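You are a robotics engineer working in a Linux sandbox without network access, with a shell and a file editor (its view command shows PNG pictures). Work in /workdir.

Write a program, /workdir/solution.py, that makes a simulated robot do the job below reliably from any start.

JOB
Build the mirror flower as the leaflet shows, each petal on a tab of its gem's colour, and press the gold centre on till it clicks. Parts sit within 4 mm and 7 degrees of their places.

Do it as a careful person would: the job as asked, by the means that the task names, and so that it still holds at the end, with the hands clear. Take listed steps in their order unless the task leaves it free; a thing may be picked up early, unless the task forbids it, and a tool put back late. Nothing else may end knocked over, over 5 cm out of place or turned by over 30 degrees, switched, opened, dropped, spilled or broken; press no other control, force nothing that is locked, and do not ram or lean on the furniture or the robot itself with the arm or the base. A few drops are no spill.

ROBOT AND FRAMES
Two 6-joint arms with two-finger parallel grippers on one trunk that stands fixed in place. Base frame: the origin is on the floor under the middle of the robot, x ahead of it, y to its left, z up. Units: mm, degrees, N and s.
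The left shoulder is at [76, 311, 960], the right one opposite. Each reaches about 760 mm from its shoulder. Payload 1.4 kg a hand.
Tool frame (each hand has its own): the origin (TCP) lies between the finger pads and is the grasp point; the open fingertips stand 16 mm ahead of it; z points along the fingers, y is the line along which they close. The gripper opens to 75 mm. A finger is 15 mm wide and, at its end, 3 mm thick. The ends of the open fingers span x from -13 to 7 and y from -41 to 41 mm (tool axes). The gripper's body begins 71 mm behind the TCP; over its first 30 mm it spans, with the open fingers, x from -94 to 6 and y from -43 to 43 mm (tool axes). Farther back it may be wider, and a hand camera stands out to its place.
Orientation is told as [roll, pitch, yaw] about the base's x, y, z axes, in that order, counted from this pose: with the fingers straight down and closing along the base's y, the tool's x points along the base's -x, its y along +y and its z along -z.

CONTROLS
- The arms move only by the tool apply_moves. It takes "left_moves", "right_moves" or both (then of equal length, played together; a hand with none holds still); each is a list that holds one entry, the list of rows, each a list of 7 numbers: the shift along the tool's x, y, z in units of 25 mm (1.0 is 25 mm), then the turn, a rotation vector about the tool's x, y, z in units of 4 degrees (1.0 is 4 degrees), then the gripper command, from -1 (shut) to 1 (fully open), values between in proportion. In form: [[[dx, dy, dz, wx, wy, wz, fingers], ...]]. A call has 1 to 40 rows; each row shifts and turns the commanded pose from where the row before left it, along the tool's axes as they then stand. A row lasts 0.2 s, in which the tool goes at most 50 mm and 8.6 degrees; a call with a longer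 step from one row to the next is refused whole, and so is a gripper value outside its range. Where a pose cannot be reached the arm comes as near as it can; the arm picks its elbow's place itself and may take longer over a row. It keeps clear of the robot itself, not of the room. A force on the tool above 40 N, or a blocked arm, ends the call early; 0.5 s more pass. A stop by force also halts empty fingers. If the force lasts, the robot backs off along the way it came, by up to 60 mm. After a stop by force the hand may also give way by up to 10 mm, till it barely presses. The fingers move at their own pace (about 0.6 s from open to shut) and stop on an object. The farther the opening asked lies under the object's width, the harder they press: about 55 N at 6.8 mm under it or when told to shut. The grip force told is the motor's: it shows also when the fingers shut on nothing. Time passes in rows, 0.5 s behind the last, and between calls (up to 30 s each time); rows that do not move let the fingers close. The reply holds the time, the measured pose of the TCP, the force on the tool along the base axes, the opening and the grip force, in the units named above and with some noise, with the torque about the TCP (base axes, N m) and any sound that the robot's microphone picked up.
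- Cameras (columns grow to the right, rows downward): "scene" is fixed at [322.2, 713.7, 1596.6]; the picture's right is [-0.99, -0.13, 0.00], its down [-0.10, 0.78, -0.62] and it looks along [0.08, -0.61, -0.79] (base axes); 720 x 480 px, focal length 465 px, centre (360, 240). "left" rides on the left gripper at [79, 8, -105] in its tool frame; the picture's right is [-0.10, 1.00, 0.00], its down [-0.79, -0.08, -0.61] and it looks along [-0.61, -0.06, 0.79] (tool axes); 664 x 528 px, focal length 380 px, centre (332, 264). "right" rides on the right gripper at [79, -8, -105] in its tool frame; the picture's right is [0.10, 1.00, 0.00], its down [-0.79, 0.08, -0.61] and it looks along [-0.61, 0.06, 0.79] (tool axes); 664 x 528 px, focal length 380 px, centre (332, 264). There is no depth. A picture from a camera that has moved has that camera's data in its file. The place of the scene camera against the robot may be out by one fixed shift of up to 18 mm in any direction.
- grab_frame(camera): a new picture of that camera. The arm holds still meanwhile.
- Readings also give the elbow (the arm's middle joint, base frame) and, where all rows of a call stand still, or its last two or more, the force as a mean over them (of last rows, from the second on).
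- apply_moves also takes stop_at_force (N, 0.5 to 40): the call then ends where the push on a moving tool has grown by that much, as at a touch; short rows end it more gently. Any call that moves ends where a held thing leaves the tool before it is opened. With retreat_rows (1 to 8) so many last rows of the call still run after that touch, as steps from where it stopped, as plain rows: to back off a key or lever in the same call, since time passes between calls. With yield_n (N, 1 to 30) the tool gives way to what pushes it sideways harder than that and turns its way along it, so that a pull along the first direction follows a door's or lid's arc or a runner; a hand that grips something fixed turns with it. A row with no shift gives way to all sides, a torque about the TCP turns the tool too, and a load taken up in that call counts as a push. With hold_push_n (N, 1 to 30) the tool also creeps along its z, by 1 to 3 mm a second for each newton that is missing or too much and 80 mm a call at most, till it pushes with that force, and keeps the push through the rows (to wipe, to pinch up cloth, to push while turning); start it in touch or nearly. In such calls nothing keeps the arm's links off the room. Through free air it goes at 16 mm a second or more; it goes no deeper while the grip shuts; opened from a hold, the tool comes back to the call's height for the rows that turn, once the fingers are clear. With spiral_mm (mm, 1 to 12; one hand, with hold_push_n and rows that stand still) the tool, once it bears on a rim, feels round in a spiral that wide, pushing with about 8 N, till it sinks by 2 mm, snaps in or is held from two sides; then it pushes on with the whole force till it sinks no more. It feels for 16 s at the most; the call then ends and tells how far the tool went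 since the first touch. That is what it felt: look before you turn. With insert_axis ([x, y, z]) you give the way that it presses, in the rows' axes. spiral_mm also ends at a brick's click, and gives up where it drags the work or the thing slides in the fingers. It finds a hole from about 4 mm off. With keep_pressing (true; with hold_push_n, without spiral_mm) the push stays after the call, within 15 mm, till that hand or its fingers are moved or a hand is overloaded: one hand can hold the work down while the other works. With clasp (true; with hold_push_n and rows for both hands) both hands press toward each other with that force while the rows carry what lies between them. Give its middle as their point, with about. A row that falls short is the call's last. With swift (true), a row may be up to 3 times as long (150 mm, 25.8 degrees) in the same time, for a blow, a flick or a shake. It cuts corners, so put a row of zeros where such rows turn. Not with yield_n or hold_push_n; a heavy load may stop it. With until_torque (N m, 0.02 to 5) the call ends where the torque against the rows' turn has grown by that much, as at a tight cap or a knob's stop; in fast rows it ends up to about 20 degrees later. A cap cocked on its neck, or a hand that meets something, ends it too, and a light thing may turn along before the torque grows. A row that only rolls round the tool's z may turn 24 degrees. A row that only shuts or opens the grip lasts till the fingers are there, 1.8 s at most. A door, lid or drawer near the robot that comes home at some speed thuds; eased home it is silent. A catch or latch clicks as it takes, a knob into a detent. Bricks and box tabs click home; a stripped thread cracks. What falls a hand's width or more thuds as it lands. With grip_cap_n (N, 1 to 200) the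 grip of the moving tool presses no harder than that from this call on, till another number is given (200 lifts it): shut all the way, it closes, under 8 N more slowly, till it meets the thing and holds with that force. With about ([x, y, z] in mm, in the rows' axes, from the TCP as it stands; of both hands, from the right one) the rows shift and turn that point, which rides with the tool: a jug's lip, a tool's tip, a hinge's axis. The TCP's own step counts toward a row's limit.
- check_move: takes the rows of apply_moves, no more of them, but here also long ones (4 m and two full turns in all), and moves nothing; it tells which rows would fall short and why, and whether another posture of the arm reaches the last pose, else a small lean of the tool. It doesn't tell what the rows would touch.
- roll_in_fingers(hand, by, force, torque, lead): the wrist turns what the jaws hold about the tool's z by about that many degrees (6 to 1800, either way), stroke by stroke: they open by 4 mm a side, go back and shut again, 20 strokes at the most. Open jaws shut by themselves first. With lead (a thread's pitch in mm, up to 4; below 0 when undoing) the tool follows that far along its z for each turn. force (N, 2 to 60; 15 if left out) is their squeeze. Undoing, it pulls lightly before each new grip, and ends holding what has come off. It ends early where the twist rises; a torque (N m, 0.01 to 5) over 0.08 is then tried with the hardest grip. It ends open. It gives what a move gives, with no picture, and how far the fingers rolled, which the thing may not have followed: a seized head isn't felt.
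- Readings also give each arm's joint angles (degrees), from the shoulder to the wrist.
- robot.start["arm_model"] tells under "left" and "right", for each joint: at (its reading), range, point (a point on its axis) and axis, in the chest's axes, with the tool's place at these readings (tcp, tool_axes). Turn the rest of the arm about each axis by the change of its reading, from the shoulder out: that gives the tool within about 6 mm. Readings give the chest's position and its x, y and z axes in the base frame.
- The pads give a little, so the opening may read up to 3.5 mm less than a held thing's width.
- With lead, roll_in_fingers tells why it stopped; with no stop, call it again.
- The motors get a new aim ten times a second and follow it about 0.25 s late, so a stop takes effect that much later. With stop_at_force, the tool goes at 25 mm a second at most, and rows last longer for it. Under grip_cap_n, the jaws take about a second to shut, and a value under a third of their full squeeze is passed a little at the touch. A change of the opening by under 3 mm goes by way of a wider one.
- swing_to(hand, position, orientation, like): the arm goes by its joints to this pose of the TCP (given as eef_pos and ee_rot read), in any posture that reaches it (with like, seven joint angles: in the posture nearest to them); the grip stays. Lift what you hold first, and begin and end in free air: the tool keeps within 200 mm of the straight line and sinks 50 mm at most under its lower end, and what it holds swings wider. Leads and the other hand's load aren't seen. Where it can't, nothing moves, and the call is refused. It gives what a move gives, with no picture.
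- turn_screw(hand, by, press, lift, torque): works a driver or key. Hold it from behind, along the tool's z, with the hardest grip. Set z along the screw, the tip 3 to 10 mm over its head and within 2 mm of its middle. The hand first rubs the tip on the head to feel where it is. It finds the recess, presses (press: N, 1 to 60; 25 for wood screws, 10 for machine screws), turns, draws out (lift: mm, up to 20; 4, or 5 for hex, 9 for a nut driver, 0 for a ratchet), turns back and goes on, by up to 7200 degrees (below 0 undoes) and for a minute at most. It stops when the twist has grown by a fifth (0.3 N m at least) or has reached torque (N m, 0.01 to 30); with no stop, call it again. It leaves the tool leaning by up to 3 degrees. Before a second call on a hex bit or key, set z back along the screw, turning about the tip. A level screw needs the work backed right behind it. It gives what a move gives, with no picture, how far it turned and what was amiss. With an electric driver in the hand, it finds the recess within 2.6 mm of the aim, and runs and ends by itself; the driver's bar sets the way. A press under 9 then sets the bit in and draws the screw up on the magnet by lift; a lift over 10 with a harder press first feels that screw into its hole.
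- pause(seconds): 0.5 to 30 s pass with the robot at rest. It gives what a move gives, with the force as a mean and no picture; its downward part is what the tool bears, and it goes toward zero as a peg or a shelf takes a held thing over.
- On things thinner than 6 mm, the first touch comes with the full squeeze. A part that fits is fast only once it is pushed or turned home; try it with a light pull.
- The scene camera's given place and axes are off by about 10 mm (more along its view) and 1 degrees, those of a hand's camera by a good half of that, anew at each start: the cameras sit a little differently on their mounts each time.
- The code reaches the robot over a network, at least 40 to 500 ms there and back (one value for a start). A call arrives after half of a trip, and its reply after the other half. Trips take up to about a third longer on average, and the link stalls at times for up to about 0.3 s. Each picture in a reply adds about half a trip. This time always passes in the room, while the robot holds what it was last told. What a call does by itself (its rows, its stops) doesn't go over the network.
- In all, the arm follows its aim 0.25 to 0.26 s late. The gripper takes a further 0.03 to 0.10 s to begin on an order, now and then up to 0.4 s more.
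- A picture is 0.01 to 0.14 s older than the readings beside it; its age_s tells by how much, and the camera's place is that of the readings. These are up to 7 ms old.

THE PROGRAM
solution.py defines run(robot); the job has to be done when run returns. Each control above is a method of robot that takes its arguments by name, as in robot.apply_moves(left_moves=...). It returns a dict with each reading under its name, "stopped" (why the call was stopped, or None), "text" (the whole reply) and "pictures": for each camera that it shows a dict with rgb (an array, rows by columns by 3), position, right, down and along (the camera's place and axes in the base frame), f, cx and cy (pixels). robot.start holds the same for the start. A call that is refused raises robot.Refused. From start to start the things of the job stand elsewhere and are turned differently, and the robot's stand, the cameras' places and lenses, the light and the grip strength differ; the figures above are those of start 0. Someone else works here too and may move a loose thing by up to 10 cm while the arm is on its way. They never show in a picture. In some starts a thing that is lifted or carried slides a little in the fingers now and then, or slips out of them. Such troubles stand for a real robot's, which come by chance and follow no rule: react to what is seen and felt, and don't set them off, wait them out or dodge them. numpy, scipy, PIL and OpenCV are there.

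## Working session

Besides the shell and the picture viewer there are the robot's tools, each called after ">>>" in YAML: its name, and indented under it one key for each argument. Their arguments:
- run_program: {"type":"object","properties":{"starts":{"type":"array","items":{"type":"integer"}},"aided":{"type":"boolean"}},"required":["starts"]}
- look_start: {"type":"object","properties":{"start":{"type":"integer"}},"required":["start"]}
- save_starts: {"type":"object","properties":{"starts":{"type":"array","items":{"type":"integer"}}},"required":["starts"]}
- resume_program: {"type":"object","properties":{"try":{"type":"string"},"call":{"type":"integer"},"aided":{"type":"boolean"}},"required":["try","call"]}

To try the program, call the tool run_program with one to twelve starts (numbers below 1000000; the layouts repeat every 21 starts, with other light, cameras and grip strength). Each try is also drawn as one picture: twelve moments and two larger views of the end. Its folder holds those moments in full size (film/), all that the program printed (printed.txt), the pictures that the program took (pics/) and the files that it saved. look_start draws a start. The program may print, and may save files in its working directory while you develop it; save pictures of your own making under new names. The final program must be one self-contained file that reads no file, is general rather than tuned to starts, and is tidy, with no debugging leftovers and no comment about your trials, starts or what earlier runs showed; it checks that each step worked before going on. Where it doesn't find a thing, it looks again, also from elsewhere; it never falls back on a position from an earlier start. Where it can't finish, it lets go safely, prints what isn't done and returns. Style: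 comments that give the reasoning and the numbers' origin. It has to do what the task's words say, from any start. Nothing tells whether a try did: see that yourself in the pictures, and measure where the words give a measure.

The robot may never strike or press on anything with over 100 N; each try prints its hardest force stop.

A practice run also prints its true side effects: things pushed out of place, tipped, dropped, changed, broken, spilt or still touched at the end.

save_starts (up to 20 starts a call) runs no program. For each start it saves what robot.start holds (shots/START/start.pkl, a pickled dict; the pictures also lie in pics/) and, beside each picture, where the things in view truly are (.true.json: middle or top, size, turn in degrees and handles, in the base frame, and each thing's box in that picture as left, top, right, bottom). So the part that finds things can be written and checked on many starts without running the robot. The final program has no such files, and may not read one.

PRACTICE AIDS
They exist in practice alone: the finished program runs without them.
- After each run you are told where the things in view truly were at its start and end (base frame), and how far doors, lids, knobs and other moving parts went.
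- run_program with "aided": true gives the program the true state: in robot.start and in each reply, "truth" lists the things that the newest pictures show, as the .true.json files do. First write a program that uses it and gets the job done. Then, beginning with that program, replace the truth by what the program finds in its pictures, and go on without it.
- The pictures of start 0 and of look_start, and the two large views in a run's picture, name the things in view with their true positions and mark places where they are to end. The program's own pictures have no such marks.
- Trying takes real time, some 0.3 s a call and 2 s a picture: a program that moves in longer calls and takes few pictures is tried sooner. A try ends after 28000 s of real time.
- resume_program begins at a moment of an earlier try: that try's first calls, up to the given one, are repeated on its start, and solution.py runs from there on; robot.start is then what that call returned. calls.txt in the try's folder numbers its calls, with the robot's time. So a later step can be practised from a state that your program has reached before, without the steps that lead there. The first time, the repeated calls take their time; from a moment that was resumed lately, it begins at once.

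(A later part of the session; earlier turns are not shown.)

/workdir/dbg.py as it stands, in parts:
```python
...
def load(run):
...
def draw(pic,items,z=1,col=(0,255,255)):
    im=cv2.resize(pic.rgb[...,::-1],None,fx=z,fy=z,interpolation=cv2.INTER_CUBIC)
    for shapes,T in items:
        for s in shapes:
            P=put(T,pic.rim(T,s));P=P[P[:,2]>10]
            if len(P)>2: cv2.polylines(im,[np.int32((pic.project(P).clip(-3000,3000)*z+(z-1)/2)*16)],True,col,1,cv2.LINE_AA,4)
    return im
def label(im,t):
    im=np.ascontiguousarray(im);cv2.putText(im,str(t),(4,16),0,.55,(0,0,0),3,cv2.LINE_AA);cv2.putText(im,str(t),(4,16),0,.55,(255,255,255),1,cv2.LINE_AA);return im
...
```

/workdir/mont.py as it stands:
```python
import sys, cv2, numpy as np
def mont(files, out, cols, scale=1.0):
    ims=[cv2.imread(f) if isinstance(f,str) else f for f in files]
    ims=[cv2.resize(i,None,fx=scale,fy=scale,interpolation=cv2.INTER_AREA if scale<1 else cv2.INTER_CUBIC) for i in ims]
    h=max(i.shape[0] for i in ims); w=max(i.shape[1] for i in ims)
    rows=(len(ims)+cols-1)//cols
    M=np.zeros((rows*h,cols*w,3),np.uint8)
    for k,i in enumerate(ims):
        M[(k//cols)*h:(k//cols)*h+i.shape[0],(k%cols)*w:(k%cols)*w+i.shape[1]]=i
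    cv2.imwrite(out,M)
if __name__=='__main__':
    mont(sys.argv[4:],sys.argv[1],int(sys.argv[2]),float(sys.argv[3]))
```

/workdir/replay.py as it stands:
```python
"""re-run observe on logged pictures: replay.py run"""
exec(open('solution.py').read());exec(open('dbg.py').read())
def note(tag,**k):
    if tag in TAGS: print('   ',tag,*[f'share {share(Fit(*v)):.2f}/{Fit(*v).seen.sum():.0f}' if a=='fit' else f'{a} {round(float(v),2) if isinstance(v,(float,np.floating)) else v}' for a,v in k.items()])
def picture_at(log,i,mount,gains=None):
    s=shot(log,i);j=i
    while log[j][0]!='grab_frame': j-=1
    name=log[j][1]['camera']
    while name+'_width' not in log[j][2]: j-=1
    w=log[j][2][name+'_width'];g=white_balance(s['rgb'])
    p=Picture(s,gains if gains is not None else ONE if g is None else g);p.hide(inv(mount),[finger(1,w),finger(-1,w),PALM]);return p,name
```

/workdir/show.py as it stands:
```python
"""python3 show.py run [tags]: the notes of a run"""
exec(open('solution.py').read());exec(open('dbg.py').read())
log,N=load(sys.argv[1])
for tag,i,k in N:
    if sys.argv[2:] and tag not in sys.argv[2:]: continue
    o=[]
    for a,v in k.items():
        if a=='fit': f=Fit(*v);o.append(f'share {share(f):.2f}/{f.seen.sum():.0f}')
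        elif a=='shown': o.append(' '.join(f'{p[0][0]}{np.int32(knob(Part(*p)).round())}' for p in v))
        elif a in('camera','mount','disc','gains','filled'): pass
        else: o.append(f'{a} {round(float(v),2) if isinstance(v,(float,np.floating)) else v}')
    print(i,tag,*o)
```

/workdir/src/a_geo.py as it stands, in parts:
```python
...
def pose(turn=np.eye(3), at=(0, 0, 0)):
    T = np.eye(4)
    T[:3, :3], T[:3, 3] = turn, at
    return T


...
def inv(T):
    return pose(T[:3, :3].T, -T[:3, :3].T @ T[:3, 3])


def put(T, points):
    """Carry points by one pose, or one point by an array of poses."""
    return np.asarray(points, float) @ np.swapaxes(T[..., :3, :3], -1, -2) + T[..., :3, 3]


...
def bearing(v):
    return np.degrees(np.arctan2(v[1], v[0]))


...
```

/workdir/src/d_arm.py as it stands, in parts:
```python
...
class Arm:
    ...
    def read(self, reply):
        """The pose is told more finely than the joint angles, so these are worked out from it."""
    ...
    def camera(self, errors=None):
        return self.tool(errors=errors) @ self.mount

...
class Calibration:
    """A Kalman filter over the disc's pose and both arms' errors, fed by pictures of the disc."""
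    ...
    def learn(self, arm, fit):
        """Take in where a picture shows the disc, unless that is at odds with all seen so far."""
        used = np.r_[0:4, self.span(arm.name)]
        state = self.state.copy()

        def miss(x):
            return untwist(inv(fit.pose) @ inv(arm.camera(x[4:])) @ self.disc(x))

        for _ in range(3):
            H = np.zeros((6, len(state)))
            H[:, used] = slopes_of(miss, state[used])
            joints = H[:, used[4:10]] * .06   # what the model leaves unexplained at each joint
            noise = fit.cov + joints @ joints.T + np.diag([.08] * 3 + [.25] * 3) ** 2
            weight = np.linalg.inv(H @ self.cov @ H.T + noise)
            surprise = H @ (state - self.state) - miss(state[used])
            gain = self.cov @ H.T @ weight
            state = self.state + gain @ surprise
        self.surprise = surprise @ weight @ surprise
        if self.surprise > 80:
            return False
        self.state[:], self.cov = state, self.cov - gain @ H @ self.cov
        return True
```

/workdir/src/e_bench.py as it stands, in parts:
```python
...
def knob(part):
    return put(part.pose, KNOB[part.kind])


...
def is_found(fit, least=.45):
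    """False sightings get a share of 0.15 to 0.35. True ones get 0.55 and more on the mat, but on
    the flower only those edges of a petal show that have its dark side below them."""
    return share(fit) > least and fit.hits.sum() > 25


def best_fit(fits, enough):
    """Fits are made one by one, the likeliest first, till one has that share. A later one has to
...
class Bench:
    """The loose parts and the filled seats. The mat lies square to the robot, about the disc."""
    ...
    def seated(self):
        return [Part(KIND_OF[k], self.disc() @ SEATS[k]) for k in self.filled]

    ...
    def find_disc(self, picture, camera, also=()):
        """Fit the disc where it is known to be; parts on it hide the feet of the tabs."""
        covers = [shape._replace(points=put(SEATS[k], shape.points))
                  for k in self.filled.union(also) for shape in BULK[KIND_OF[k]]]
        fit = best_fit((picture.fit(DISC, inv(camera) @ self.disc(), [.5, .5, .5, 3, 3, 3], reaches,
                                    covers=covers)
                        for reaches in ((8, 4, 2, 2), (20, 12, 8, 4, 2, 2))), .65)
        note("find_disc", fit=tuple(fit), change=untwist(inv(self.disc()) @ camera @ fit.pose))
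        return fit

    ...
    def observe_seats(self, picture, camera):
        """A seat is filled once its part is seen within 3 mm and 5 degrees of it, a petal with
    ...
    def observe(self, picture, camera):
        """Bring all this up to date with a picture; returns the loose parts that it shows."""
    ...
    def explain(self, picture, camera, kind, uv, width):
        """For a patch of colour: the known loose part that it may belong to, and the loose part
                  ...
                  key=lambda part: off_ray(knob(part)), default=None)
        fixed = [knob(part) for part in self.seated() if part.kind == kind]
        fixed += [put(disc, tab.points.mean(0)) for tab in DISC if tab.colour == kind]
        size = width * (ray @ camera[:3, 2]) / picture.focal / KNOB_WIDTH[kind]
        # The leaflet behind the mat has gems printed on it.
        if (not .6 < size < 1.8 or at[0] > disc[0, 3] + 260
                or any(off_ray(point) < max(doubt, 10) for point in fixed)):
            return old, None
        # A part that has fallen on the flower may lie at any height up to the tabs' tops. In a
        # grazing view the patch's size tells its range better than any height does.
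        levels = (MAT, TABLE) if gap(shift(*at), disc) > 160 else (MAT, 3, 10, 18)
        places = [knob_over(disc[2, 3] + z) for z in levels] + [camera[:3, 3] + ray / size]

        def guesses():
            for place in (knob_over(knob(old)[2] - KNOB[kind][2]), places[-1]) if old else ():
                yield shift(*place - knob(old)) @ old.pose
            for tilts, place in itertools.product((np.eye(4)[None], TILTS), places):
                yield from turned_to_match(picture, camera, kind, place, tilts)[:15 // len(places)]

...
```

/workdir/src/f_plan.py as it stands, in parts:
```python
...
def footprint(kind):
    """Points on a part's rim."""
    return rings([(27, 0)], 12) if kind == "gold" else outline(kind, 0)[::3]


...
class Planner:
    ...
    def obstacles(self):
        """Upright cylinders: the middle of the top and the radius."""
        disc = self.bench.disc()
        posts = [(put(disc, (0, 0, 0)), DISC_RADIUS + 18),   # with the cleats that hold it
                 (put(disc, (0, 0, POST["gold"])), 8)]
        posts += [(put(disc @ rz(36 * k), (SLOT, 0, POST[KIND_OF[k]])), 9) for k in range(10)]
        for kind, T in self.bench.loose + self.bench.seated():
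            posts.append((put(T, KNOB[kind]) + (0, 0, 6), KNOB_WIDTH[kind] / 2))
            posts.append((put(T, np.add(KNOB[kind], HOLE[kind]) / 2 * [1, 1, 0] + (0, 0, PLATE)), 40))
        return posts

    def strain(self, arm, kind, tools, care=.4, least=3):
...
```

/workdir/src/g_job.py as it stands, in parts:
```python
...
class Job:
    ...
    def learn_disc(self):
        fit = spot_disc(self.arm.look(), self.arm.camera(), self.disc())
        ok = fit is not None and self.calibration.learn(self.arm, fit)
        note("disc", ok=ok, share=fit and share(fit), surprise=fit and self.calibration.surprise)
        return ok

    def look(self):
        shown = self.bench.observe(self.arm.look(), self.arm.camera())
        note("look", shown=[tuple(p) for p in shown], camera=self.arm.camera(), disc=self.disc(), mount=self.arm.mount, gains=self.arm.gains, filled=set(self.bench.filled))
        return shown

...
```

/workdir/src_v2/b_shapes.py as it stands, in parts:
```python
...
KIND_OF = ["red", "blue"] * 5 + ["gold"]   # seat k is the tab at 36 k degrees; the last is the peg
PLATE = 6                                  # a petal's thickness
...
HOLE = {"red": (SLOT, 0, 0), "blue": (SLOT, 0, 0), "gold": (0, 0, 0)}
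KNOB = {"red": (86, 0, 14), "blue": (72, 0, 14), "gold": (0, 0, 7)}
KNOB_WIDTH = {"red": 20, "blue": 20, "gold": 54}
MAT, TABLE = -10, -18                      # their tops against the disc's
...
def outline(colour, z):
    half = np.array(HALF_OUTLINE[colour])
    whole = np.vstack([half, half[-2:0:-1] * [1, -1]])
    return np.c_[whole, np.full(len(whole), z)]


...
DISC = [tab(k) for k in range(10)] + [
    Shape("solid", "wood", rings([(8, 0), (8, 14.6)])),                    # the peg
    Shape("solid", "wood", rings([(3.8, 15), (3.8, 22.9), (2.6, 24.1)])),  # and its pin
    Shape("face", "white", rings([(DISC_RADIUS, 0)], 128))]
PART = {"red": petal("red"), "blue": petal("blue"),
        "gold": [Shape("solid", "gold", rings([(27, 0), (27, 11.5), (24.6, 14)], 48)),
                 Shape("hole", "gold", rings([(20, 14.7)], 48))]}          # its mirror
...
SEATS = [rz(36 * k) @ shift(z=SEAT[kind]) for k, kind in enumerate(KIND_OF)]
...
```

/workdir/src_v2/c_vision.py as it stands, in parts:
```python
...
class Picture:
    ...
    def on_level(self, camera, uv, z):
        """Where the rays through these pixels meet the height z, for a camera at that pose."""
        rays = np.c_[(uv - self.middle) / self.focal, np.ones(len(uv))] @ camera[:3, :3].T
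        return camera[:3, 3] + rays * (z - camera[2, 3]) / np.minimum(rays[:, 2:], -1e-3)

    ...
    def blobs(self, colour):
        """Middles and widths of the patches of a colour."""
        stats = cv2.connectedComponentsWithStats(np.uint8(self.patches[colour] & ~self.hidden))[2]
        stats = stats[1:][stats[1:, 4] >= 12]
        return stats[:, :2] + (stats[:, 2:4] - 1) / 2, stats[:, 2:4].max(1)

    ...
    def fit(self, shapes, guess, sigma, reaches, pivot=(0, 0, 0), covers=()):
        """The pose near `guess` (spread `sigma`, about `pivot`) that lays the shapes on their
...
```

View /workdir/v.png

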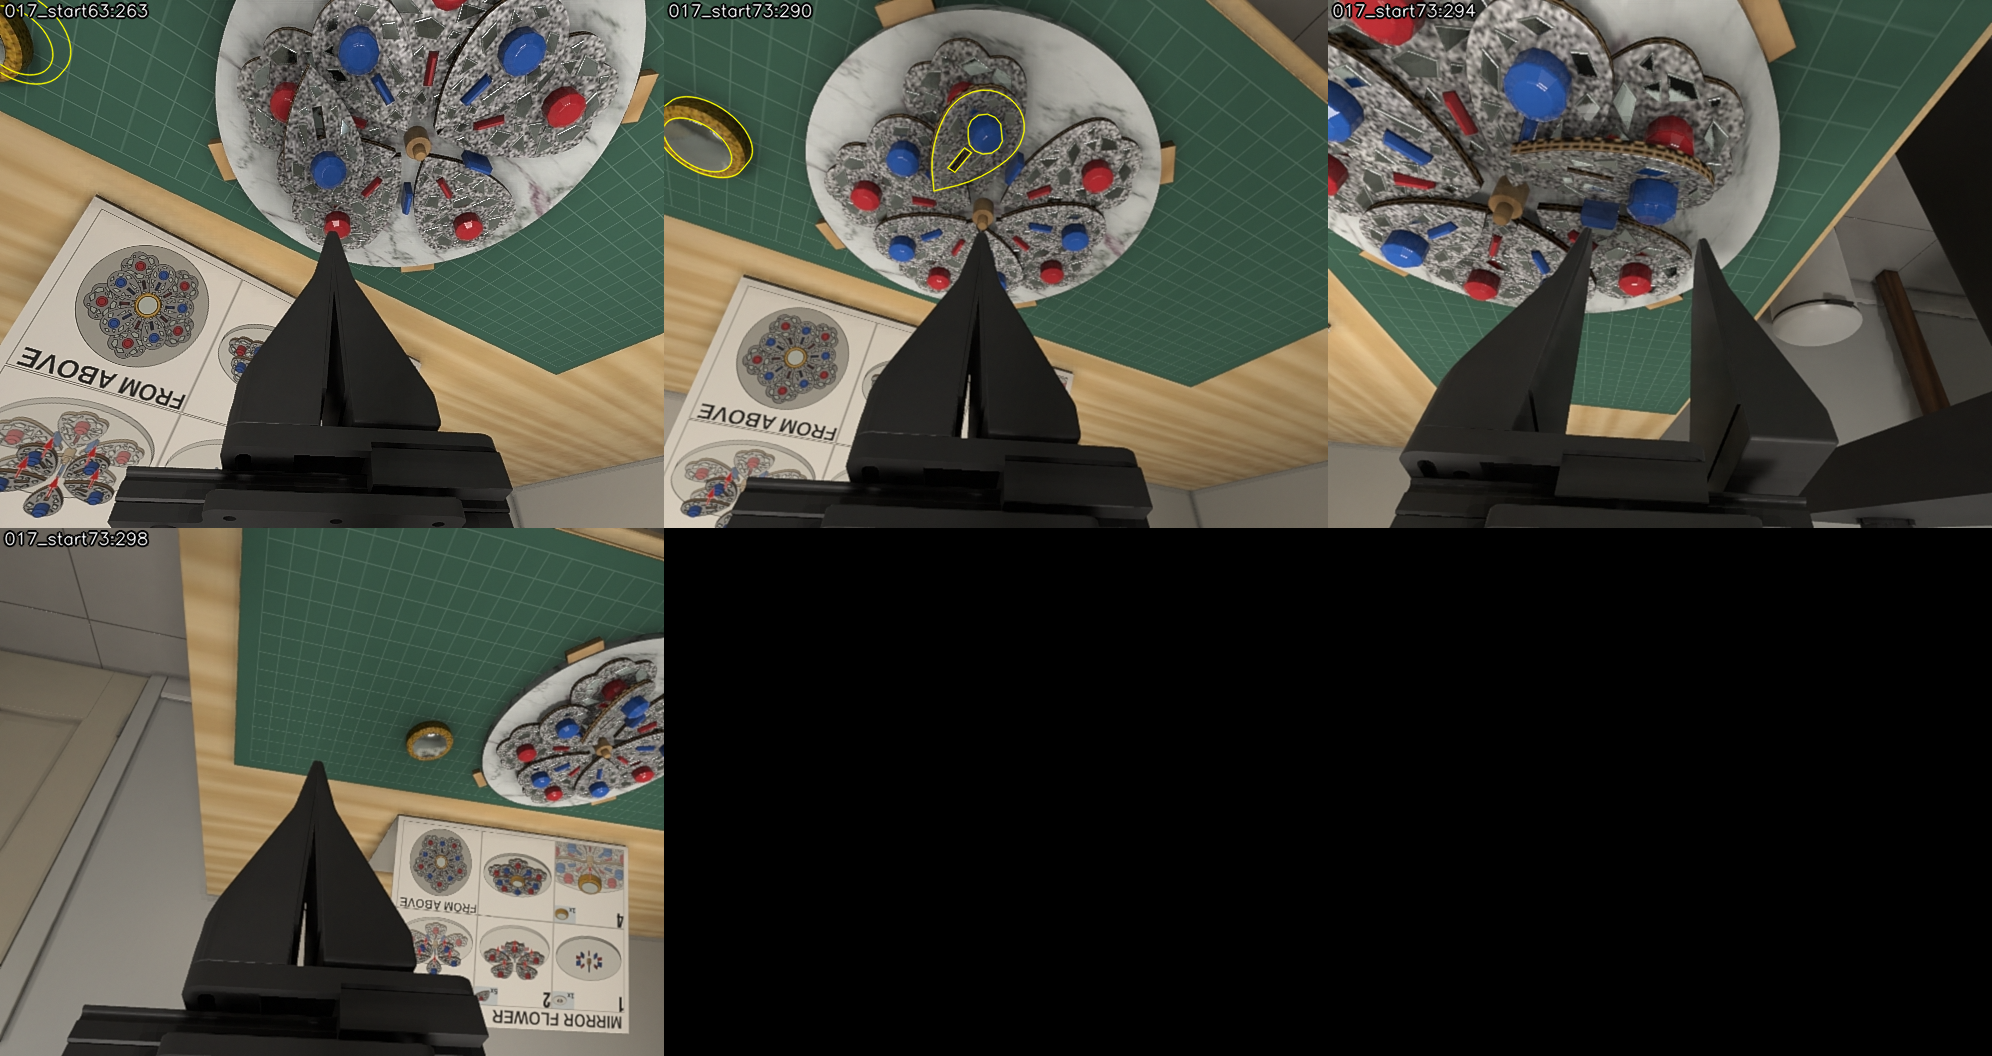

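```bash
cd /workdir; cat > t24.py <<'EOF'
"""areas of patches near tabs (in gem-disc units), over the logged looks"""
exec(open('replay.py').read())
TAGS=[]
rows=[]
for run in sys.argv[1:]:
    log,N=load(run)
    for tag,i,k in N:
        if tag!='look': continue
        try: pic,_=picture_at(log,i,k['mount'],k['gains'])
        except Exception: continue
        cam,disc=k['camera'],k['disc']
        for kind in 'red','blue':
            n,lab,st,cen=cv2.connectedComponentsWithStats(np.uint8(pic.patches[kind]&~pic.hidden))
            for s in st[1:]:
                if s[4]<12: continue
                uv=s[:2]+(s[2:4]-1)/2
                at=pic.on_level(cam,uv[None],disc[2,3]+MAT+14)[0];ray=at-cam[:3,3];u=ray/np.linalg.norm(ray)
                doubt=max(.05*np.linalg.norm(ray),10)
                off=lambda p:np.linalg.norm(np.cross(p-cam[:3,3],u))
                tabs=[put(disc,t.points.mean(0)) for t in DISC if t.colour==kind]
                knobs=[put(disc@SEATS[j],KNOB[kind]) for j in k['filled'] if KIND_OF[j]==kind]
                t=min(tabs,key=off)
                if off(t)<doubt and not any(off(p)<doubt for p in knobs):
                    z=(t-cam[:3,3])@cam[:3,2];cos=u@cam[:3,2]
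                    rows.append((run,i,kind,s[4]*(z/pic.focal)**2*cos/340,z))
for kind in 'red','blue':
    a=np.array([r[3] for r in rows if r[2]==kind]);print(kind,len(a),np.percentile(a,[50,90,95,99,100]))
    print([(r[0][-7:],r[1],round(r[3],2),round(r[4])) for r in rows if r[2]==kind and r[3]>.8][:60])
EOF
python3 t24.py 016_start42 016_start44 016_start50 017_start63 017_start73
```

```text
red 533 [0.19 0.27 0.29 0.34 0.38]
[]
blue 501 [0.27 0.55 0.58 0.67 1.43]
[('start50', 167, np.float64(1.07), 303), ('start73', 71, np.float64(0.87), 450), ('start73', 88, np.float64(0.82), 310), ('start73', 297, np.float64(1.43), 408)]
```

```bash
cd /workdir; cat > t25.py <<'EOF'
exec(open('replay.py').read())
TAGS=['blob']
run,i,kind=sys.argv[1],int(sys.argv[2]),sys.argv[3]
log,N=load(run)
k=next(k for t,j,k in N if t=='look' and j==i)
pic,_=picture_at(log,i,k['mount'],k['gains']);cam,disc=k['camera'],k['disc'];print(k['filled'])
n,lab,st,cen=cv2.connectedComponentsWithStats(np.uint8(pic.patches[kind]&~pic.hidden))
for s in st[1:]:
    if s[4]<12: continue
    uv=s[:2]+(s[2:4]-1)/2
    at=pic.on_level(cam,uv[None],disc[2,3]+MAT+14)[0];ray=at-cam[:3,3];u=ray/np.linalg.norm(ray)
    off=lambda p:np.linalg.norm(np.cross(p-cam[:3,3],u))
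    tabs=[put(disc,t.points.mean(0)) for t in DISC if t.colour==kind]
    knobs=[put(disc@SEATS[j],KNOB[kind]) for j in k['filled'] if KIND_OF[j]==kind]
    z=ray@cam[:3,2]
    print(s,'doubt',.05*np.linalg.norm(ray),'tab',min(map(off,tabs)),'knob',min(map(off,knobs),default=0),'size',s[2:4].max()*z/pic.focal/20,'area',s[4]*(z/pic.focal)**2*(u@cam[:3,2])/340)
EOF
python3 t25.py 017_start63 263 blue; python3 show.py 017_start63 look | awk '$1>=250' | cut -c1-120 | head; python3 show.py 017_start63 seated | tail -5
```

```text
{0, 2, 4, 5, 6, 7, 8, 9}
[ 338   26   42   49 1527] doubt 12.08794970615183 tab 23.848671271554927 knob 0.8015937714986061 size 1.3568556937309266 area 1.1984920884378627
[ 501   28   46   48 1665] doubt 13.137042352422217 tab 26.705443483982794 knob 0.6697162418851453 size 1.3262664380271645 area 1.1945966689449712
[372  75  21  29 260] doubt 12.523978380729263 tab 1.902584245466396 knob 21.574315280915396 size 0.8626784986937087 area 0.24418557298206475
[462  75  29  30 329] doubt 13.123264924539853 tab 1.906179092477889 knob 27.5980371523644 size 0.8906275062612357 area 0.29309916670691116
[311 152  36  37 999] doubt 13.810978014688258 tab 17.236128131764627 knob 12.026177259285205 size 1.3064158784407218 area 1.4227096182497583
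[464 152  28  23 404] doubt 14.485877939668143 tab 2.1866778976563506 knob 58.18196911256152 size 0.9677453883645363 area 0.5144957784487862
[403 184  10  30 184] doubt 14.785332423376108 tab 2.0235093713085988 knob 62.49447272117859 size 1.129382653950946 area 0.29667594863298613
[159 271   9   8  53] doubt 19.433238555999733 tab 138.34749643680885 knob 111.5548047700977 size 0.4207890911097163 area 0.12454681067352665
[116 278  10   9  71] doubt 20.84891006327105 tab 157.04150967766404 knob 131.17940134848234 size 0.47942936096061783 area 0.1676814070340551
[178 305   8   7  47] doubt 21.347325827744903 tab 141.89103348347388 knob 116.05324928016077 size 0.4157569456380334 area 0.13808261167575622
[109 319  10   9  73] doubt 24.28300513735357 tab 169.72915127249553 knob 144.89492346061564 size 0.5494619785975741 area 0.22282781421520065
[149 334  10   8  60] doubt 24.612978495000704 tab 161.36984218983676 knob 136.668282786194 size 0.5778776615660447 area 0.2101990906837102
263 look 
265 look b[ 609 -370  768]
267 look b[ 611 -365  769] g[ 571 -240  760]
269 look b[ 609 -367  770] g[ 567 -241  762]
272 look 
274 look g[ 558 -226  763]
276 look 
278 look 
280 look 
282 look 
188 seated k 0 share 0.45/211 off [ 0.07 -0.88 -0.28 -0.11 -0.05  0.27] knob 0.54 tab 0.87
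210 seated k 7 share 0.72/224 off [ 0.28 -0.52 -0.56  0.15 -0.34  0.59] knob 0.85 tab 0.94
228 seated k 9 share 0.62/233 off [ 0.49 -0.6  -0.35  0.19 -0.57  0.37] knob 0.64 tab 0.93
247 seated k 5 share 0.72/231 off [-0.5  -0.19 -0.04  0.22  0.72  0.6 ] knob 0.78 tab 0.93
324 seated k 3 share 0.72/214 off [-0.49 -0.15  0.08 -0.02  0.56  0.95] knob 0.76 tab 0.9
```

```bash
cd /workdir; cp -r src src_v3; python3 - <<'EOF'
import re
def sub(f,a,b):
    s=open(f).read();assert s.count(a)==1,(f,a,s.count(a));open(f,'w').write(s.replace(a,b))
f='src/f_plan.py'
sub(f,'''        for kind, T in self.bench.loose + self.bench.seated():
            posts.append((put(T, KNOB[kind]) + (0, 0, 6), KNOB_WIDTH[kind] / 2))
            posts.append((put(T, np.add(KNOB[kind], HOLE[kind]) / 2 * [1, 1, 0] + (0, 0, PLATE)), 40))
        return posts
''','''        for part in self.bench.loose + self.bench.seated():
            posts.append((knob(part) + (0, 0, 6), KNOB_WIDTH[part.kind] / 2))
            # A plate counts by its lowest point, or no finger could come beside a tilted gem.
            plate = put(part.pose, footprint(part.kind) + (0, 0, PLATE))
            posts.append((np.r_[plate.mean(0)[:2], plate[:, 2].min()], 40))
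        return posts
''')
f='src/e_bench.py'
sub(f,'''        # A part that has fallen on the flower may lie at any height up to the tabs' tops. In a
''','''        # A part that has fallen on the flower may lie at any height up to the gems' tops. In a
''')
sub(f,"(MAT, 3, 10, 18)","(MAT, 3, 12, 22)")
EOF
cat > t26.py <<'EOF'
"""replay explain on given pictures, without filled seats of that kind: t26.py kind run:i ..."""
exec(open('replay.py').read())
TAGS=['blob'];kind=sys.argv[1];ims=[];L={}
for a in sys.argv[2:]:
    run,i=a.split(':');i=int(i)
    if run not in L: L[run]=load(run)
    log,N=L[run];k=next(k for t,j,k in N if t=='look' and j==i)
    pic,_=picture_at(log,i,k['mount'],k['gains'])
    cal=Calibration();cal.state[:4]=[*k['disc'][:3,3],bearing(k['disc'][:,0])]
    b=Bench(cal);b.filled={j for j in k['filled'] if KIND_OF[j]!=kind};print(a)
    TAGS=['seated'];b.observe_seats(pic,k['camera']);TAGS=['blob'];print('  filled',b.filled,'was',k['filled'])
    items=[]
    for uv,w in zip(*pic.blobs(kind)):
        o,n=b.explain(pic,k['camera'],kind,uv,w)
        if n: items.append((PART[kind],inv(k['camera'])@n.pose));print('    ->',knob(n),bearing(n.pose[:,0]),n.pose[:3,2])
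    ims.append(label(draw(pic,items,1),a))
mont(ims,'v.png',3,1)
EOF
./build.sh e_bench f_plan g_job dev; python3 t26.py blue 017_start63:263 017_start73:290 017_start73:292 017_start73:295 017_start73:302 017_start73:308
```

```text
017_start63:263
    seated k 9 share 0.33/148 off [ 0.58  0.22 -0.44 -0.14 -0.82 -0.37] knob 0.06 tab 0.32
    seated k 5 share 0.77/193 off [-0.42 -0.46 -0.48  0.52  0.07  0.69] knob 0.79 tab 0.86
    seated k 7 share 0.64/176 off [ 0.71 -0.36 -1.39 -0.24 -0.7  -0.02] knob 0.7 tab 0.73
  filled {0, 2, 4, 5, 6, 7, 8} was {0, 2, 4, 5, 6, 7, 8, 9}
    blob kind blue at [523.16 -27.15 768.58] size 1.31 share 0.39/199 knob 0.24 tint 0.71 slope 12.93 z 58.88 far 64.4
017_start73:290
    seated k 9 share 0.67/108 off [ 0.32 -0.48  0.32 -0.2  -0.08 -0.15] knob 0.77 tab 0.84
    seated k 3 share 0.67/120 off [-0.61 -0.3  -0.22 -0.56 -0.01  0.14] knob 0.89 tab 0.79
    seated k 7 share 0.61/153 off [ 0.58 -0.3   0.2   0.16  0.22  0.19] knob 0.71 tab 0.07
  filled {0, 2, 3, 4, 6, 8, 9} was {0, 1, 2, 3, 4, 6, 7, 8, 9}
    blob kind blue at [ 462.47 -122.64  771.07] size 1.28 share 0.46/159 knob 0.64 tint 0.95 slope 4.05 z 18.87 far 64.9
    -> [ 457.37 -125.26  785.93] 170.6642805438137 [-0.04  0.06  1.  ]
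    blob kind blue at [ 508.41 -162.51  771.07] size 1.23 share 0.59/152 knob 0.72 tint 0.88 slope 1.97 z 18.51 far 69.44
    -> [ 498.9  -162.56  785.58] -110.07417990842596 [-0.02  0.03  1.  ]
017_start73:292
    seated k 1 share 0.69/150 off [ 0.59 -0.26  0.42 -0.28  0.18  0.36] knob 0.79 tab 0.88
    seated k 7 share 0.72/248 off [-0.15 -0.19  1.28  0.5   0.22  0.73] knob 0.8 tab 0.45
  filled {0, 1, 2, 4, 6, 8} was {0, 1, 2, 3, 4, 6, 7, 8, 9}
    blob kind blue at [ 504.05 -149.6   771.07] size 1.78 share 0.47/280 knob 0.64 tint 0.9 slope 2.02 z 22.31 far 57.9
    -> [ 498.87 -162.56  789.38] -172.191495630374 [0.02 0.03 1.  ]
    blob kind blue at [ 583.57 -123.59  771.07] size 1.29 share 0.42/204 knob 0.02 tint 0.42 slope 19.63 z 27.38 far 69.32
    blob kind blue at [ 454.11 -121.94  771.07] size 0.6 share 0.16/293 knob 0.27 tint 0.33 slope 24.45 z 37.86 far 72.24
    blob kind blue at [ 450.08 -103.63  771.07] size 1.28 share 0.44/170 knob 0.5 tint 0.91 slope 26.73 z 18.14 far 71.35
017_start73:295
    seated k 9 share 0.70/94 off [ 0.46 -0.58 -0.08 -0.53  0.11  0.07] knob 0.75 tab 0.74
    seated k 3 share 0.71/106 off [-0.6  -0.33  0.06 -0.45  0.18  0.07] knob 0.76 tab 0.8
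    seated k 7 share 0.64/140 off [ 0.55 -0.07  0.45  0.28  0.01  0.42] knob 0.8 tab 0.02
  filled {0, 2, 3, 4, 6, 8, 9} was {0, 1, 2, 3, 4, 6, 7, 8, 9}
    blob kind blue at [ 473.95 -116.87  771.07] size 1.27 share 0.47/123 knob 0.42 tint 0.83 slope 24.93 z 36.11 far 52.06
    -> [ 446.12 -129.11  803.18] -146.47726920656373 [0.01 0.42 0.91]
    blob kind blue at [ 515.74 -159.74  771.07] size 1.17 share 0.47/147 knob 0.5 tint 0.79 slope 11.27 z 18.54 far 65.76
    -> [ 502.85 -161.69  785.61] -101.0133426292463 [-0.19 -0.01  0.98]
    blob kind blue at [599.29 -32.17 771.07] size 1.0 share 0.40/70 knob 0.07 tint 0.34 slope 24.98 z 23.85 far 100.02
017_start73:302
    seated k 9 share 0.72/93 off [ 0.45 -0.62  0.18 -0.29  0.03  0.09] knob 0.79 tab 0.77
    seated k 3 share 0.73/104 off [-0.69 -0.28 -0.11 -0.36  0.07  0.03] knob 0.75 tab 0.76
    seated k 7 share 0.66/140 off [ 0.68 -0.08  0.64  0.24 -0.12  0.54] knob 0.79 tab 0.01
  filled {0, 2, 3, 4, 6, 8, 9} was {0, 1, 2, 3, 4, 6, 7, 8, 9}
    blob kind blue at [ 473.24 -117.37  771.07] size 1.26 share 0.46/122 knob 0.41 tint 0.84 slope 23.87 z 36.05 far 52.91
    -> [ 447.13 -128.27  803.11] -147.58824720116908 [0.02 0.4  0.91]
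    blob kind blue at [ 514.92 -159.75  771.07] size 1.18 share 0.52/120 knob 0.79 tint 0.78 slope 1.92 z 26.6 far 65.84
    -> [ 492.93 -162.26  793.67] -164.88530318109935 [0.03 0.02 1.  ]
    blob kind blue at [594.91 -31.85 771.07] size 0.77 share 0.38/64 knob 0.1 tint 0 slope 26.04 z 3.9 far 96.84
017_start73:308
    seated k 9 share 0.71/94 off [ 0.46 -0.67  0.01 -0.13 -0.16  0.09] knob 0.75 tab 0.74
    seated k 3 share 0.71/103 off [-0.5  -0.3  -0.   -0.33  0.06  0.05] knob 0.75 tab 0.74
    seated k 7 share 0.63/133 off [ 0.66 -0.15  0.54  0.17 -0.16  0.45] knob 0.76 tab 0.03
  filled {0, 2, 3, 4, 6, 8, 9} was {0, 1, 2, 3, 4, 6, 7, 8, 9}
    blob kind blue at [ 474.09 -118.24  771.07] size 1.27 share 0.37/143 knob 0.44 tint 0.9 slope 11.64 z 18.38 far 52.54
    blob kind blue at [ 515.84 -160.7   771.07] size 1.2 share 0.52/119 knob 0.71 tint 0.76 slope 1.65 z 26.29 far 66.71
    -> [ 493.31 -163.35  793.35] -165.86663492247706 [0.03 0.   1.  ]
    blob kind blue at [595.57 -33.51 771.07] size 0.82 share 0.41/58 knob 0.09 tint 0.2 slope 21.88 z 2.33 far 96.28
```

```bash
cd /workdir; cat > t27.py <<'EOF'
"""carries that ended without a grip, and slides"""
exec(open('solution.py').read());exec(open('dbg.py').read())
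for d in sorted(glob.glob('runs/0*')):
    run=d[5:]
    if not any(run.startswith(a) for a in sys.argv[1:]): continue
    try: log,N=load(run)
    except Exception as e: print(run,'nolog');continue
    o=[];last=None;n=0
    for t,i,k in N:
        if t=='carry':
            if last: o.append(last)
            last=(i,k['text'][:45]);n+=1
        if t=='down0': last=None
    print(run,n,len(log),o)
EOF
python3 t27.py 013 014 015 016; cat t20.py
```

```text
013_start20 14 283 [(37, 'left red [398.53 242.79 764.19] -> 4 turn 75 '), (59, 'left red [535.88 384.68 764.78] -> 2 turn -45'), (79, 'left red [333.82 358.02 766.07] -> 6 turn 45 '), (95, 'right red [344.23 151.57 760.3 ] -> 8 turn -1'), (119, 'left red [584.74 192.1  765.09] -> 0 turn -45'), (139, 'left blue [438.25  81.67 786.57] -> 5 turn 45'), (142, 'right blue [ 319.27 -350.81  766.66] -> 7 tur'), (161, 'right blue [ 533.92 -318.07  769.75] -> 9 tur'), (163, 'right blue [ 529.72 -332.57  768.65] -> 9 tur'), (185, 'right blue [ 417.28 -457.02  768.4 ] -> 3 tur'), (201, 'right blue [ 523.42 -274.84  770.08] -> 5 tur'), (203, 'right blue [ 533.97 -258.7   768.61] -> 5 tur'), (227, 'right blue [ 384.61 -240.46  769.67] -> 1 tur')]
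013_start23 14 283 [(37, 'left red [533.38 170.   764.32] -> 4 turn 75 '), (52, 'left red [391.46 415.13 762.59] -> 2 turn -45'), (71, 'left red [399.34 275.5  764.74] -> 6 turn 45 '), (91, 'right red [351.84 148.58 764.16] -> 8 turn -1'), (112, 'left red [607.14 317.2  766.52] -> 0 turn -45'), (133, 'right blue [ 352.95 -461.12  765.58] -> 7 tur'), (150, 'right blue [ 466.08 -369.15  765.54] -> 5 tur'), (177, 'right blue [ 522.16 -257.17  768.97] -> 1 tur'), (195, 'right blue [ 625.09 -416.89  767.41] -> 3 tur'), (197, 'right blue [ 624.01 -421.31  764.58] -> None '), (209, 'left blue [326.43 111.18 767.49] -> 3 turn -4'), (227, 'right blue [ 624.54 -323.8   764.85] -> None '), (238, 'right blue [ 326.49 -408.85  767.32] -> 9 tur')]
013_start7 13 445 [(52, 'left red [477.18 332.33 768.11] -> 4 turn 135'), (75, 'left red [627.33  93.82 761.3 ] -> 6 turn 75 '), (93, 'right red [414.54  98.96 768.35] -> 2 turn -7'), (111, 'right red [467.46 182.54 769.91] -> 0 turn 45'), (131, 'left red [573.31 237.01 772.43] -> None turn '), (133, 'left red [571.58 259.27 768.3 ] -> None turn '), (146, 'right red [429.52 102.27 769.12] -> 8 turn 45'), (205, 'right blue [ 474.86 -348.35  773.73] -> 5 tur'), (234, 'right blue [ 464.75 -478.99  774.5 ] -> 7 tur'), (250, 'right blue [ 462.05 -446.35  776.1 ] -> 3 tur'), (256, 'right blue [ 381.5  -401.51  772.01] -> 9 tur'), (274, 'right blue [ 615.36 -283.42  772.14] -> 1 tur')]
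014_start14 nolog
015_start22 13 287 [(37, 'left red [380.45 480.02 762.94] -> 2 turn -15'), (59, 'left red [524.43 338.31 757.59] -> 4 turn -75'), (79, 'left red [369.87 238.33 764.12] -> 6 turn 75 '), (101, 'left red [426.08 324.78 765.95] -> 0 turn -15'), (122, 'left red [522.33 438.75 767.56] -> 8 turn 75 '), (156, 'right blue [ 322.52 -351.81  765.61] -> 5 tur'), (174, 'left blue [ 388.78 -154.09  765.85] -> 1 turn'), (191, 'right blue [ 417.23 -272.89  765.32] -> 3 tur'), (193, 'right blue [ 527.04 -227.3   767.61] -> 3 tur'), (211, 'right blue [ 477.73 -220.82  765.09] -> None '), (221, 'right blue [ 342.86 -121.62  765.56] -> 7 tur'), (242, 'right blue [ 645.73 -289.07  761.83] -> 9 tur')]
015_start26 13 310 [(37, 'left red [448.01 335.63 761.6 ] -> 2 turn 15 '), (55, 'left red [452.77 474.48 760.73] -> 4 turn -75'), (73, 'left red [392.61 242.93 765.52] -> 6 turn 75 '), (95, 'left red [602.45 272.87 761.22] -> 0 turn -15'), (121, 'left red [646.   455.99 761.42] -> 8 turn 45 '), (144, 'right blue [ 458.61 -231.8   757.57] -> 5 tur'), (163, 'right blue [ 449.8  -321.01  757.41] -> 7 tur'), (194, 'right blue [ 573.32 -231.96  769.87] -> 9 tur'), (215, 'right blue [ 604.58 -139.51  770.75] -> None '), (227, 'left blue [ 369.65 -110.09  768.65] -> 1 turn'), (244, 'right blue [ 689.91 -282.28  764.72] -> None '), (255, 'left blue [369.54 210.46 768.9 ] -> 3 turn -4')]
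015_start27 11 271 [(37, 'left red [629.4  423.4  767.33] -> 0 turn -45'), (53, 'left red [383.66 353.22 767.64] -> 4 turn -75'), (72, 'left red [464.96 553.39 766.14] -> 2 turn -75'), (88, 'left red [414.84 233.87 766.5 ] -> 6 turn 75 '), (110, 'left red [639.31 225.87 763.83] -> 8 turn 45 '), (130, 'right blue [ 559.26 -194.89  764.95] -> 7 tur'), (149, 'right blue [ 418.54 -231.65  761.74] -> 5 tur'), (170, 'left blue [ 431.98 -156.87  765.02] -> 1 turn'), (187, 'right blue [ 424.   -362.89  765.7 ] -> 3 tur'), (221, 'right blue [ 631.4  -310.15  768.11] -> 9 tur')]
015_start28 0 61 []
015_start31 13 294 [(39, 'left red [399.87 321.12 756.84] -> 4 turn -75'), (58, 'left red [588.04 349.15 765.19] -> 2 turn -75'), (87, 'left red [607.58 169.88 762.67] -> 6 turn 75 '), (109, 'right red [400.92 106.54 764.65] -> None turn'), (120, 'right red [ 521.69 -371.88  768.29] -> 8 turn'), (138, 'right red [448.65 189.96 768.59] -> 0 turn 45'), (159, 'right blue [ 405.13 -353.19  767.42] -> 7 tur'), (185, 'right blue [ 454.54 -439.34  767.09] -> 9 tur'), (202, 'right blue [ 533.63 -538.99  767.79] -> 1 tur'), (219, 'right blue [ 611.59 -367.56  771.4 ] -> 3 tur'), (239, 'right blue [ 677.37 -471.75  773.93] -> None '), (250, 'right blue [ 379.71 -455.6   772.43] -> 5 tur')]
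015_start34 13 273 [(37, 'left red [361.69 379.04 764.95] -> 4 turn 75 '), (56, 'left red [400.74 240.85 760.61] -> 2 turn -45'), (71, 'left red [539.58 172.52 765.92] -> 6 turn 45 '), (91, 'right red [349.47 148.76 762.72] -> 8 turn -1'), (116, 'left red [550.7  338.11 767.03] -> None turn '), (127, 'right red [363.54 152.3  768.07] -> 0 turn 15'), (147, 'right blue [ 351.86 -448.24  765.65] -> 5 tur'), (165, 'right blue [ 444.27 -417.56  765.29] -> 7 tur'), (186, 'right blue [ 494.74 -259.82  769.24] -> 1 tur'), (203, 'right blue [ 308.5  -333.5   767.98] -> 3 tur'), (221, 'right blue [ 623.67 -417.49  767.92] -> None '), (231, 'right blue [ 328.5  -207.64  769.21] -> 9 tur')]
015_start35 17 381 [(49, 'left red [513.19 272.54 760.13] -> 2 turn -10'), (67, 'left red [651.2  168.77 759.61] -> 4 turn -13'), (90, 'left red [508.91 368.39 760.95] -> 6 turn 105'), (110, 'right red [499.8  140.42 759.86] -> None turn'), (123, 'left red [706.2  325.38 763.85] -> None turn '), (127, 'left red [704.51 213.93 765.97] -> None turn '), (138, 'right red [508.29 143.95 765.  ] -> 0 turn 15'), (165, 'right red [ 648.29 -296.05  765.  ] -> 8 turn'), (189, 'right blue [ 569.32 -271.72  758.47] -> 1 tur'), (191, 'right blue [ 686.8  -466.18  770.77] -> 9 tur'), (221, 'right blue [ 561.34 -253.71  768.66] -> 1 tur'), (241, 'right blue [ 563.95 -428.44  772.36] -> 5 tur'), (264, 'right blue [ 518.92 -329.89  769.01] -> 7 tur'), (285, 'right blue [ 750.06 -340.19  770.27] -> None '), (300, 'right blue [ 741.64 -346.18  770.28] -> None '), (311, 'right blue [ 507.57 -416.05  769.04] -> 3 tur')]
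015_start40 12 271 [(37, 'left red [343.09 249.77 764.7 ] -> 6 turn 15 '), (55, 'left red [355.13 378.6  765.07] -> 2 turn -75'), (71, 'left red [473.38 482.73 756.79] -> 4 turn -75'), (88, 'left red [596.33 391.16 765.47] -> 0 turn -45'), (112, 'left red [539.22 202.41 767.03] -> 8 turn 45 '), (143, 'right blue [ 423.75 -391.7   764.95] -> 7 tur'), (158, 'right blue [ 381.69 -191.9   764.29] -> 5 tur'), (181, 'right blue [ 525.93 -285.24  769.03] -> 9 tur'), (197, 'right blue [ 373.65 -272.71  768.81] -> 3 tur'), (212, 'right blue [ 619.65 -361.36  769.16] -> None '), (226, 'left blue [324.61 201.59 768.75] -> 1 turn -7')]
016_start28 13 297 []
016_start42 11 288 []
016_start44 15 309 [(206, 'right blue [ 637.65 -336.12  759.83] -> None '), (281, 'right gold [ 515.21 -471.74  759.91] -> 10 tu')]
016_start46 30 319 [(239, 'right gold [ 632.37 -520.62  761.79] -> None '), (243, 'right gold [ 634.57 -519.84  756.58] -> None '), (247, 'right gold [ 634.61 -521.06  756.89] -> None '), (251, 'right gold [ 634.56 -521.66  756.68] -> None '), (255, 'right gold [ 624.8  -519.22  763.51] -> 10 tu'), (259, 'right gold [ 625.57 -519.84  763.64] -> None '), (263, 'right gold [ 635.64 -520.57  756.53] -> None '), (267, 'right gold [ 625.07 -518.93  763.68] -> None '), (271, 'right gold [ 625.33 -520.01  763.27] -> 10 tu'), (275, 'right gold [ 626.15 -518.29  763.37] -> None '), (279, 'right gold [ 634.02 -520.69  756.59] -> None '), (283, 'right gold [ 625.47 -519.79  763.51] -> None '), (287, 'right gold [ 625.26 -519.29  763.74] -> None '), (291, 'right gold [ 634.62 -520.8   756.38] -> None '), (295, 'right gold [ 635.27 -521.14  756.92] -> None '), (299, 'right gold [ 634.32 -521.21  756.48] -> None '), (303, 'right gold [ 625.63 -519.62  763.65] -> None '), (307, 'right gold [ 635.56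 -521.63  756.45] -> None '), (311, 'right gold [ 625.37 -519.77  763.79] -> 10 tu')]
016_start50 12 267 [(147, 'right blue [ 348.65 -382.08  763.13] -> 7 tur')]
016_start51 12 265 [(181, 'right blue [ 399.26 -366.79  766.62] -> 7 tur')]
016_start53 12 332 []
016_start54 12 268 [(53, 'left red [511.99 147.49 764.06] -> 2 turn -45')]
016_start57 14 309 [(215, 'right blue [ 590.76 -462.03  764.57] -> 7 tur'), (241, 'right blue [ 626.9  -390.15  766.48] -> 7 tur')]
016_start58 13 297 [(221, 'right blue [ 587.88 -419.79  768.85] -> 1 tur')]
016_start59 11 279 []
016_start60 13 276 [(78, 'left red [526.72 323.16 769.24] -> 6 turn 75 ')]
"""slides in the fingers, weak fits"""
exec(open('solution.py').read());exec(open('dbg.py').read())
for run in sys.argv[1:]:
    log,N=load(run);first=True;o=[];sh=[];ds=[];ss=[];sunk=[];po=0
    for tag,i,k in N:
        if tag=='carry': first=True
        if tag=='held':
            f=Fit(*k['fit']);c=k['change'];sh.append(share(f))
            if not first and k['stayed']<share(f)/1.15: o.append(f"{i}:{k['kind']} {c.round(1)} {k['stayed']:.2f}->{share(f):.2f}")
            if first and (abs(c[:3]).max()>8 or abs(c[3:]).max()>5): o.append(f"{i}:first {k['kind']} {c.round(1)} {share(f):.2f}")
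            first=False
        if tag=='find_disc': ds.append(share(Fit(*k['fit'])))
        if tag=='seated': ss.append((share(Fit(*k['fit'])),k['knob'],k['tab']))
        if tag=='sunk': sunk.append(k['left'][5]);
        if tag=='poise': po+=1
    print(run,'held min',np.sort(sh)[:3],'disc min',np.sort(ds)[:3],'seated min',np.min(ss,0),'sinks',len(sunk),'failed',sum(np.array(sunk)<-6),'poises',po,'push',sum(t=='push' for t,_,_ in N))
    for l in o: print('    ',l)
```

```bash
cd /workdir; python3 t20.py 016_start28 016_start42 016_start44 016_start50 016_start51 016_start53 016_start54 016_start57 016_start58 016_start59 016_start60 015_start22 015_start26 015_start27 015_start31 015_start34 015_start35 015_start40 2>&1 | cut -c1-200
```

```text
016_start28 held min [0.58 0.59 0.6 ] disc min [0.73 0.76 0.76] seated min [0.44 0.68 0.72] sinks 11 failed 0 poises 23 push 0
016_start42 held min [0.53 0.55 0.66] disc min [0.72 0.72 0.74] seated min [0.36 0.28 0.69] sinks 11 failed 0 poises 28 push 0
016_start44 held min [0.55 0.62 0.66] disc min [0.73 0.73 0.75] seated min [0.45 0.52 0.46] sinks 12 failed 1 poises 25 push 0
016_start50 held min [0.54 0.57 0.59] disc min [0.71 0.71 0.71] seated min [0.13 0.2  0.74] sinks 11 failed 0 poises 24 push 0
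016_start51 held min [0.62 0.65 0.66] disc min [0.73 0.74 0.75] seated min [0.46 0.56 0.81] sinks 11 failed 0 poises 23 push 0
016_start53 held min [0.61 0.62 0.63] disc min [0.68 0.69 0.69] seated min [0.45 0.5  0.8 ] sinks 11 failed 0 poises 29 push 0
016_start54 held min [0.58 0.59 0.62] disc min [0.72 0.73 0.74] seated min [0.07 0.   0.53] sinks 11 failed 0 poises 23 push 0
016_start57 held min [0.58 0.61 0.61] disc min [0.67 0.7  0.71] seated min [0.45 0.56 0.37] sinks 11 failed 0 poises 24 push 0
016_start58 held min [0.58 0.61 0.64] disc min [0.7 0.7 0.7] seated min [0.09 0.06 0.66] sinks 11 failed 0 poises 25 push 0
016_start59 held min [0.56 0.58 0.64] disc min [0.69 0.78 0.79] seated min [0.48 0.62 0.71] sinks 13 failed 2 poises 28 push 0
     265:gold [ 0.8  1.  -0.1 -0.1 -0.2 -0.3] 0.59->0.72
016_start60 held min [0.54 0.55 0.59] disc min [0.71 0.72 0.72] seated min [0.08 0.   0.59] sinks 11 failed 0 poises 23 push 0
015_start22 held min [0.6  0.61 0.66] disc min [0.76 0.76 0.76] seated min [0.23 0.24 0.  ] sinks 11 failed 0 poises 22 push 0
015_start26 held min [0.63 0.64 0.65] disc min [0.74 0.75 0.77] seated min [0.48 0.7  0.72] sinks 12 failed 1 poises 28 push 0
015_start27 held min [0.61 0.63 0.64] disc min [0.65 0.8  0.8 ] seated min [0.45 0.58 0.84] sinks 12 failed 1 poises 27 push 1
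015_start31 held min [0.6  0.6  0.62] disc min [0.15 0.66 0.73] seated min [0.14 0.08 0.65] sinks 11 failed 0 poises 24 push 0
015_start34 held min [0.54 0.55 0.63] disc min [0.69 0.71 0.71] seated min [0.52 0.53 0.71] sinks 11 failed 0 poises 22 push 0
     195:blue [ 1.1 -1.3  0.3  0.  -0.2  0.2] 0.37->0.69
015_start35 held min [0.5  0.51 0.51] disc min [0.77 0.77 0.8 ] seated min [0.2  0.29 0.63] sinks 12 failed 1 poises 31 push 0
     156:red [ 0.3  0.7 -0.3  0.7 -0.1 -0.1] 0.30->0.50
015_start40 held min [0.54 0.58 0.65] disc min [0.7  0.73 0.74] seated min [0.1  0.   0.61] sinks 11 failed 0 poises 24 push 0
```

```bash
cd /workdir; cat src/a_geo.py src/b_shapes.py src/c_vision.py src/d_arm.py src/e_bench.py src/f_plan.py src/g_job.py | grep -v '^\s*note(' > final.py
python3 - <<'EOF'
f='final.py'
s=open(f).read()
def sub(a,b):
    global s
    assert s.count(a)==1,(a,s.count(a));s=s.replace(a,b)
s='''"""Build the mirror flower in the leaflet's order: five large petals on the red tabs, five small
ones on the blue tabs, then the gold centre, pressed on till it snaps.

A slot has under half a millimetre of play on its tab, and the soft arms lie millimetres and
degrees off their readings. So everything is measured with the hand cameras:

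1. Each camera is placed on its hand by its view of the fingers. A few views of the disc then
   give the disc's pose and the errors of that arm.
2. The loose parts are found by their coloured knobs, and each is found again from just above
   before it is gripped, since someone may have moved it.
3. The held part and the tabs are measured in one picture, and the arm is nudged till the hole
   stands over its post. Then the part is lowered and let go.
4. A seat counts as filled only once a picture shows its part there.
"""
'''+s
sub('''        self.surprise = surprise @ weight @ surprise
        if self.surprise > 80:
            return False
''','''        if surprise @ weight @ surprise > 80:   # 6 is to be expected of six measured values
            return False
''')
sub('''        fit = best_fit((picture.fit(DISC, inv(camera) @ self.disc(), [.5, .5, .5, 3, 3, 3], reaches,
                                    covers=covers)
                        for reaches in ((8, 4, 2, 2), (20, 12, 8, 4, 2, 2))), .65)
        return fit
''','''        guess = inv(camera) @ self.disc()
        return best_fit((picture.fit(DISC, guess, [.5, .5, .5, 3, 3, 3], reaches, covers=covers)
                         for reaches in ((8, 4, 2, 2), (20, 12, 8, 4, 2, 2))), .65)
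''')
sub('''        ok = fit is not None and self.calibration.learn(self.arm, fit)
        return ok
''','''        return fit is not None and self.calibration.learn(self.arm, fit)
''')
sub('''        shown = self.bench.observe(self.arm.look(), self.arm.camera())
        return shown
''','''        return self.bench.observe(self.arm.look(), self.arm.camera())
''')
sub('''    """False sightings get a share of 0.15 to 0.35. True ones get 0.55 and more on the mat, but on
    the flower only those edges of a petal show that have its dark side below them."""
''','''    """Speckle and the mat's grid put an edge under up to a third of any outline. On the flower,
    only that half of a petal's outline shows which has its dark side below it."""
''')
open(f,'w').write(s)
EOF
awk 'length>100{print FILENAME": "FNR": "length}' final.py; wc final.py; python3 -m pyflakes final.py 2>&1 | head; python3 -m pycodestyle --max-line-length=100 final.py 2>&1 | head; grep -n "^# -----" final.py; sed -n 1,20p start0/pics/000_scene.json; ls start0/pics
```

```text
final.py: 1218: 102
 1444  9195 70718 final.py
python3.13: No module named pyflakes
python3.13: No module named pycodestyle
23:# ---------------------------------------------------------------------------------------------
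25:# ---------------------------------------------------------------------------------------------
99:# ---------------------------------------------------------------------------------------------
102:# ---------------------------------------------------------------------------------------------
158:# ---------------------------------------------------------------------------------------------
161:# ---------------------------------------------------------------------------------------------
245:# ---------------------------------------------------------------------------------------------
247:# ---------------------------------------------------------------------------------------------
435:# ---------------------------------------------------------------------------------------------
438:# ---------------------------------------------------------------------------------------------
728:# ---------------------------------------------------------------------------------------------
730:# ---------------------------------------------------------------------------------------------
930:# ---------------------------------------------------------------------------------------------
933:# ---------------------------------------------------------------------------------------------
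1089:# ---------------------------------------------------------------------------------------------
1091:# ---------------------------------------------------------------------------------------------
{"position": [322.2, 713.7, 1596.6], "right": [-0.9916, -0.1293, 0.0], "down": [-0.1017, 0.7798, -0.6177], "along": [0.0799, -0.6125, -0.7864], "f": 465.0, "cx": 360.0, "cy": 240.0, "age_s": 0.075}000_left.json
000_left.png
000_right.json
000_right.png
000_scene.json
000_scene.png
```

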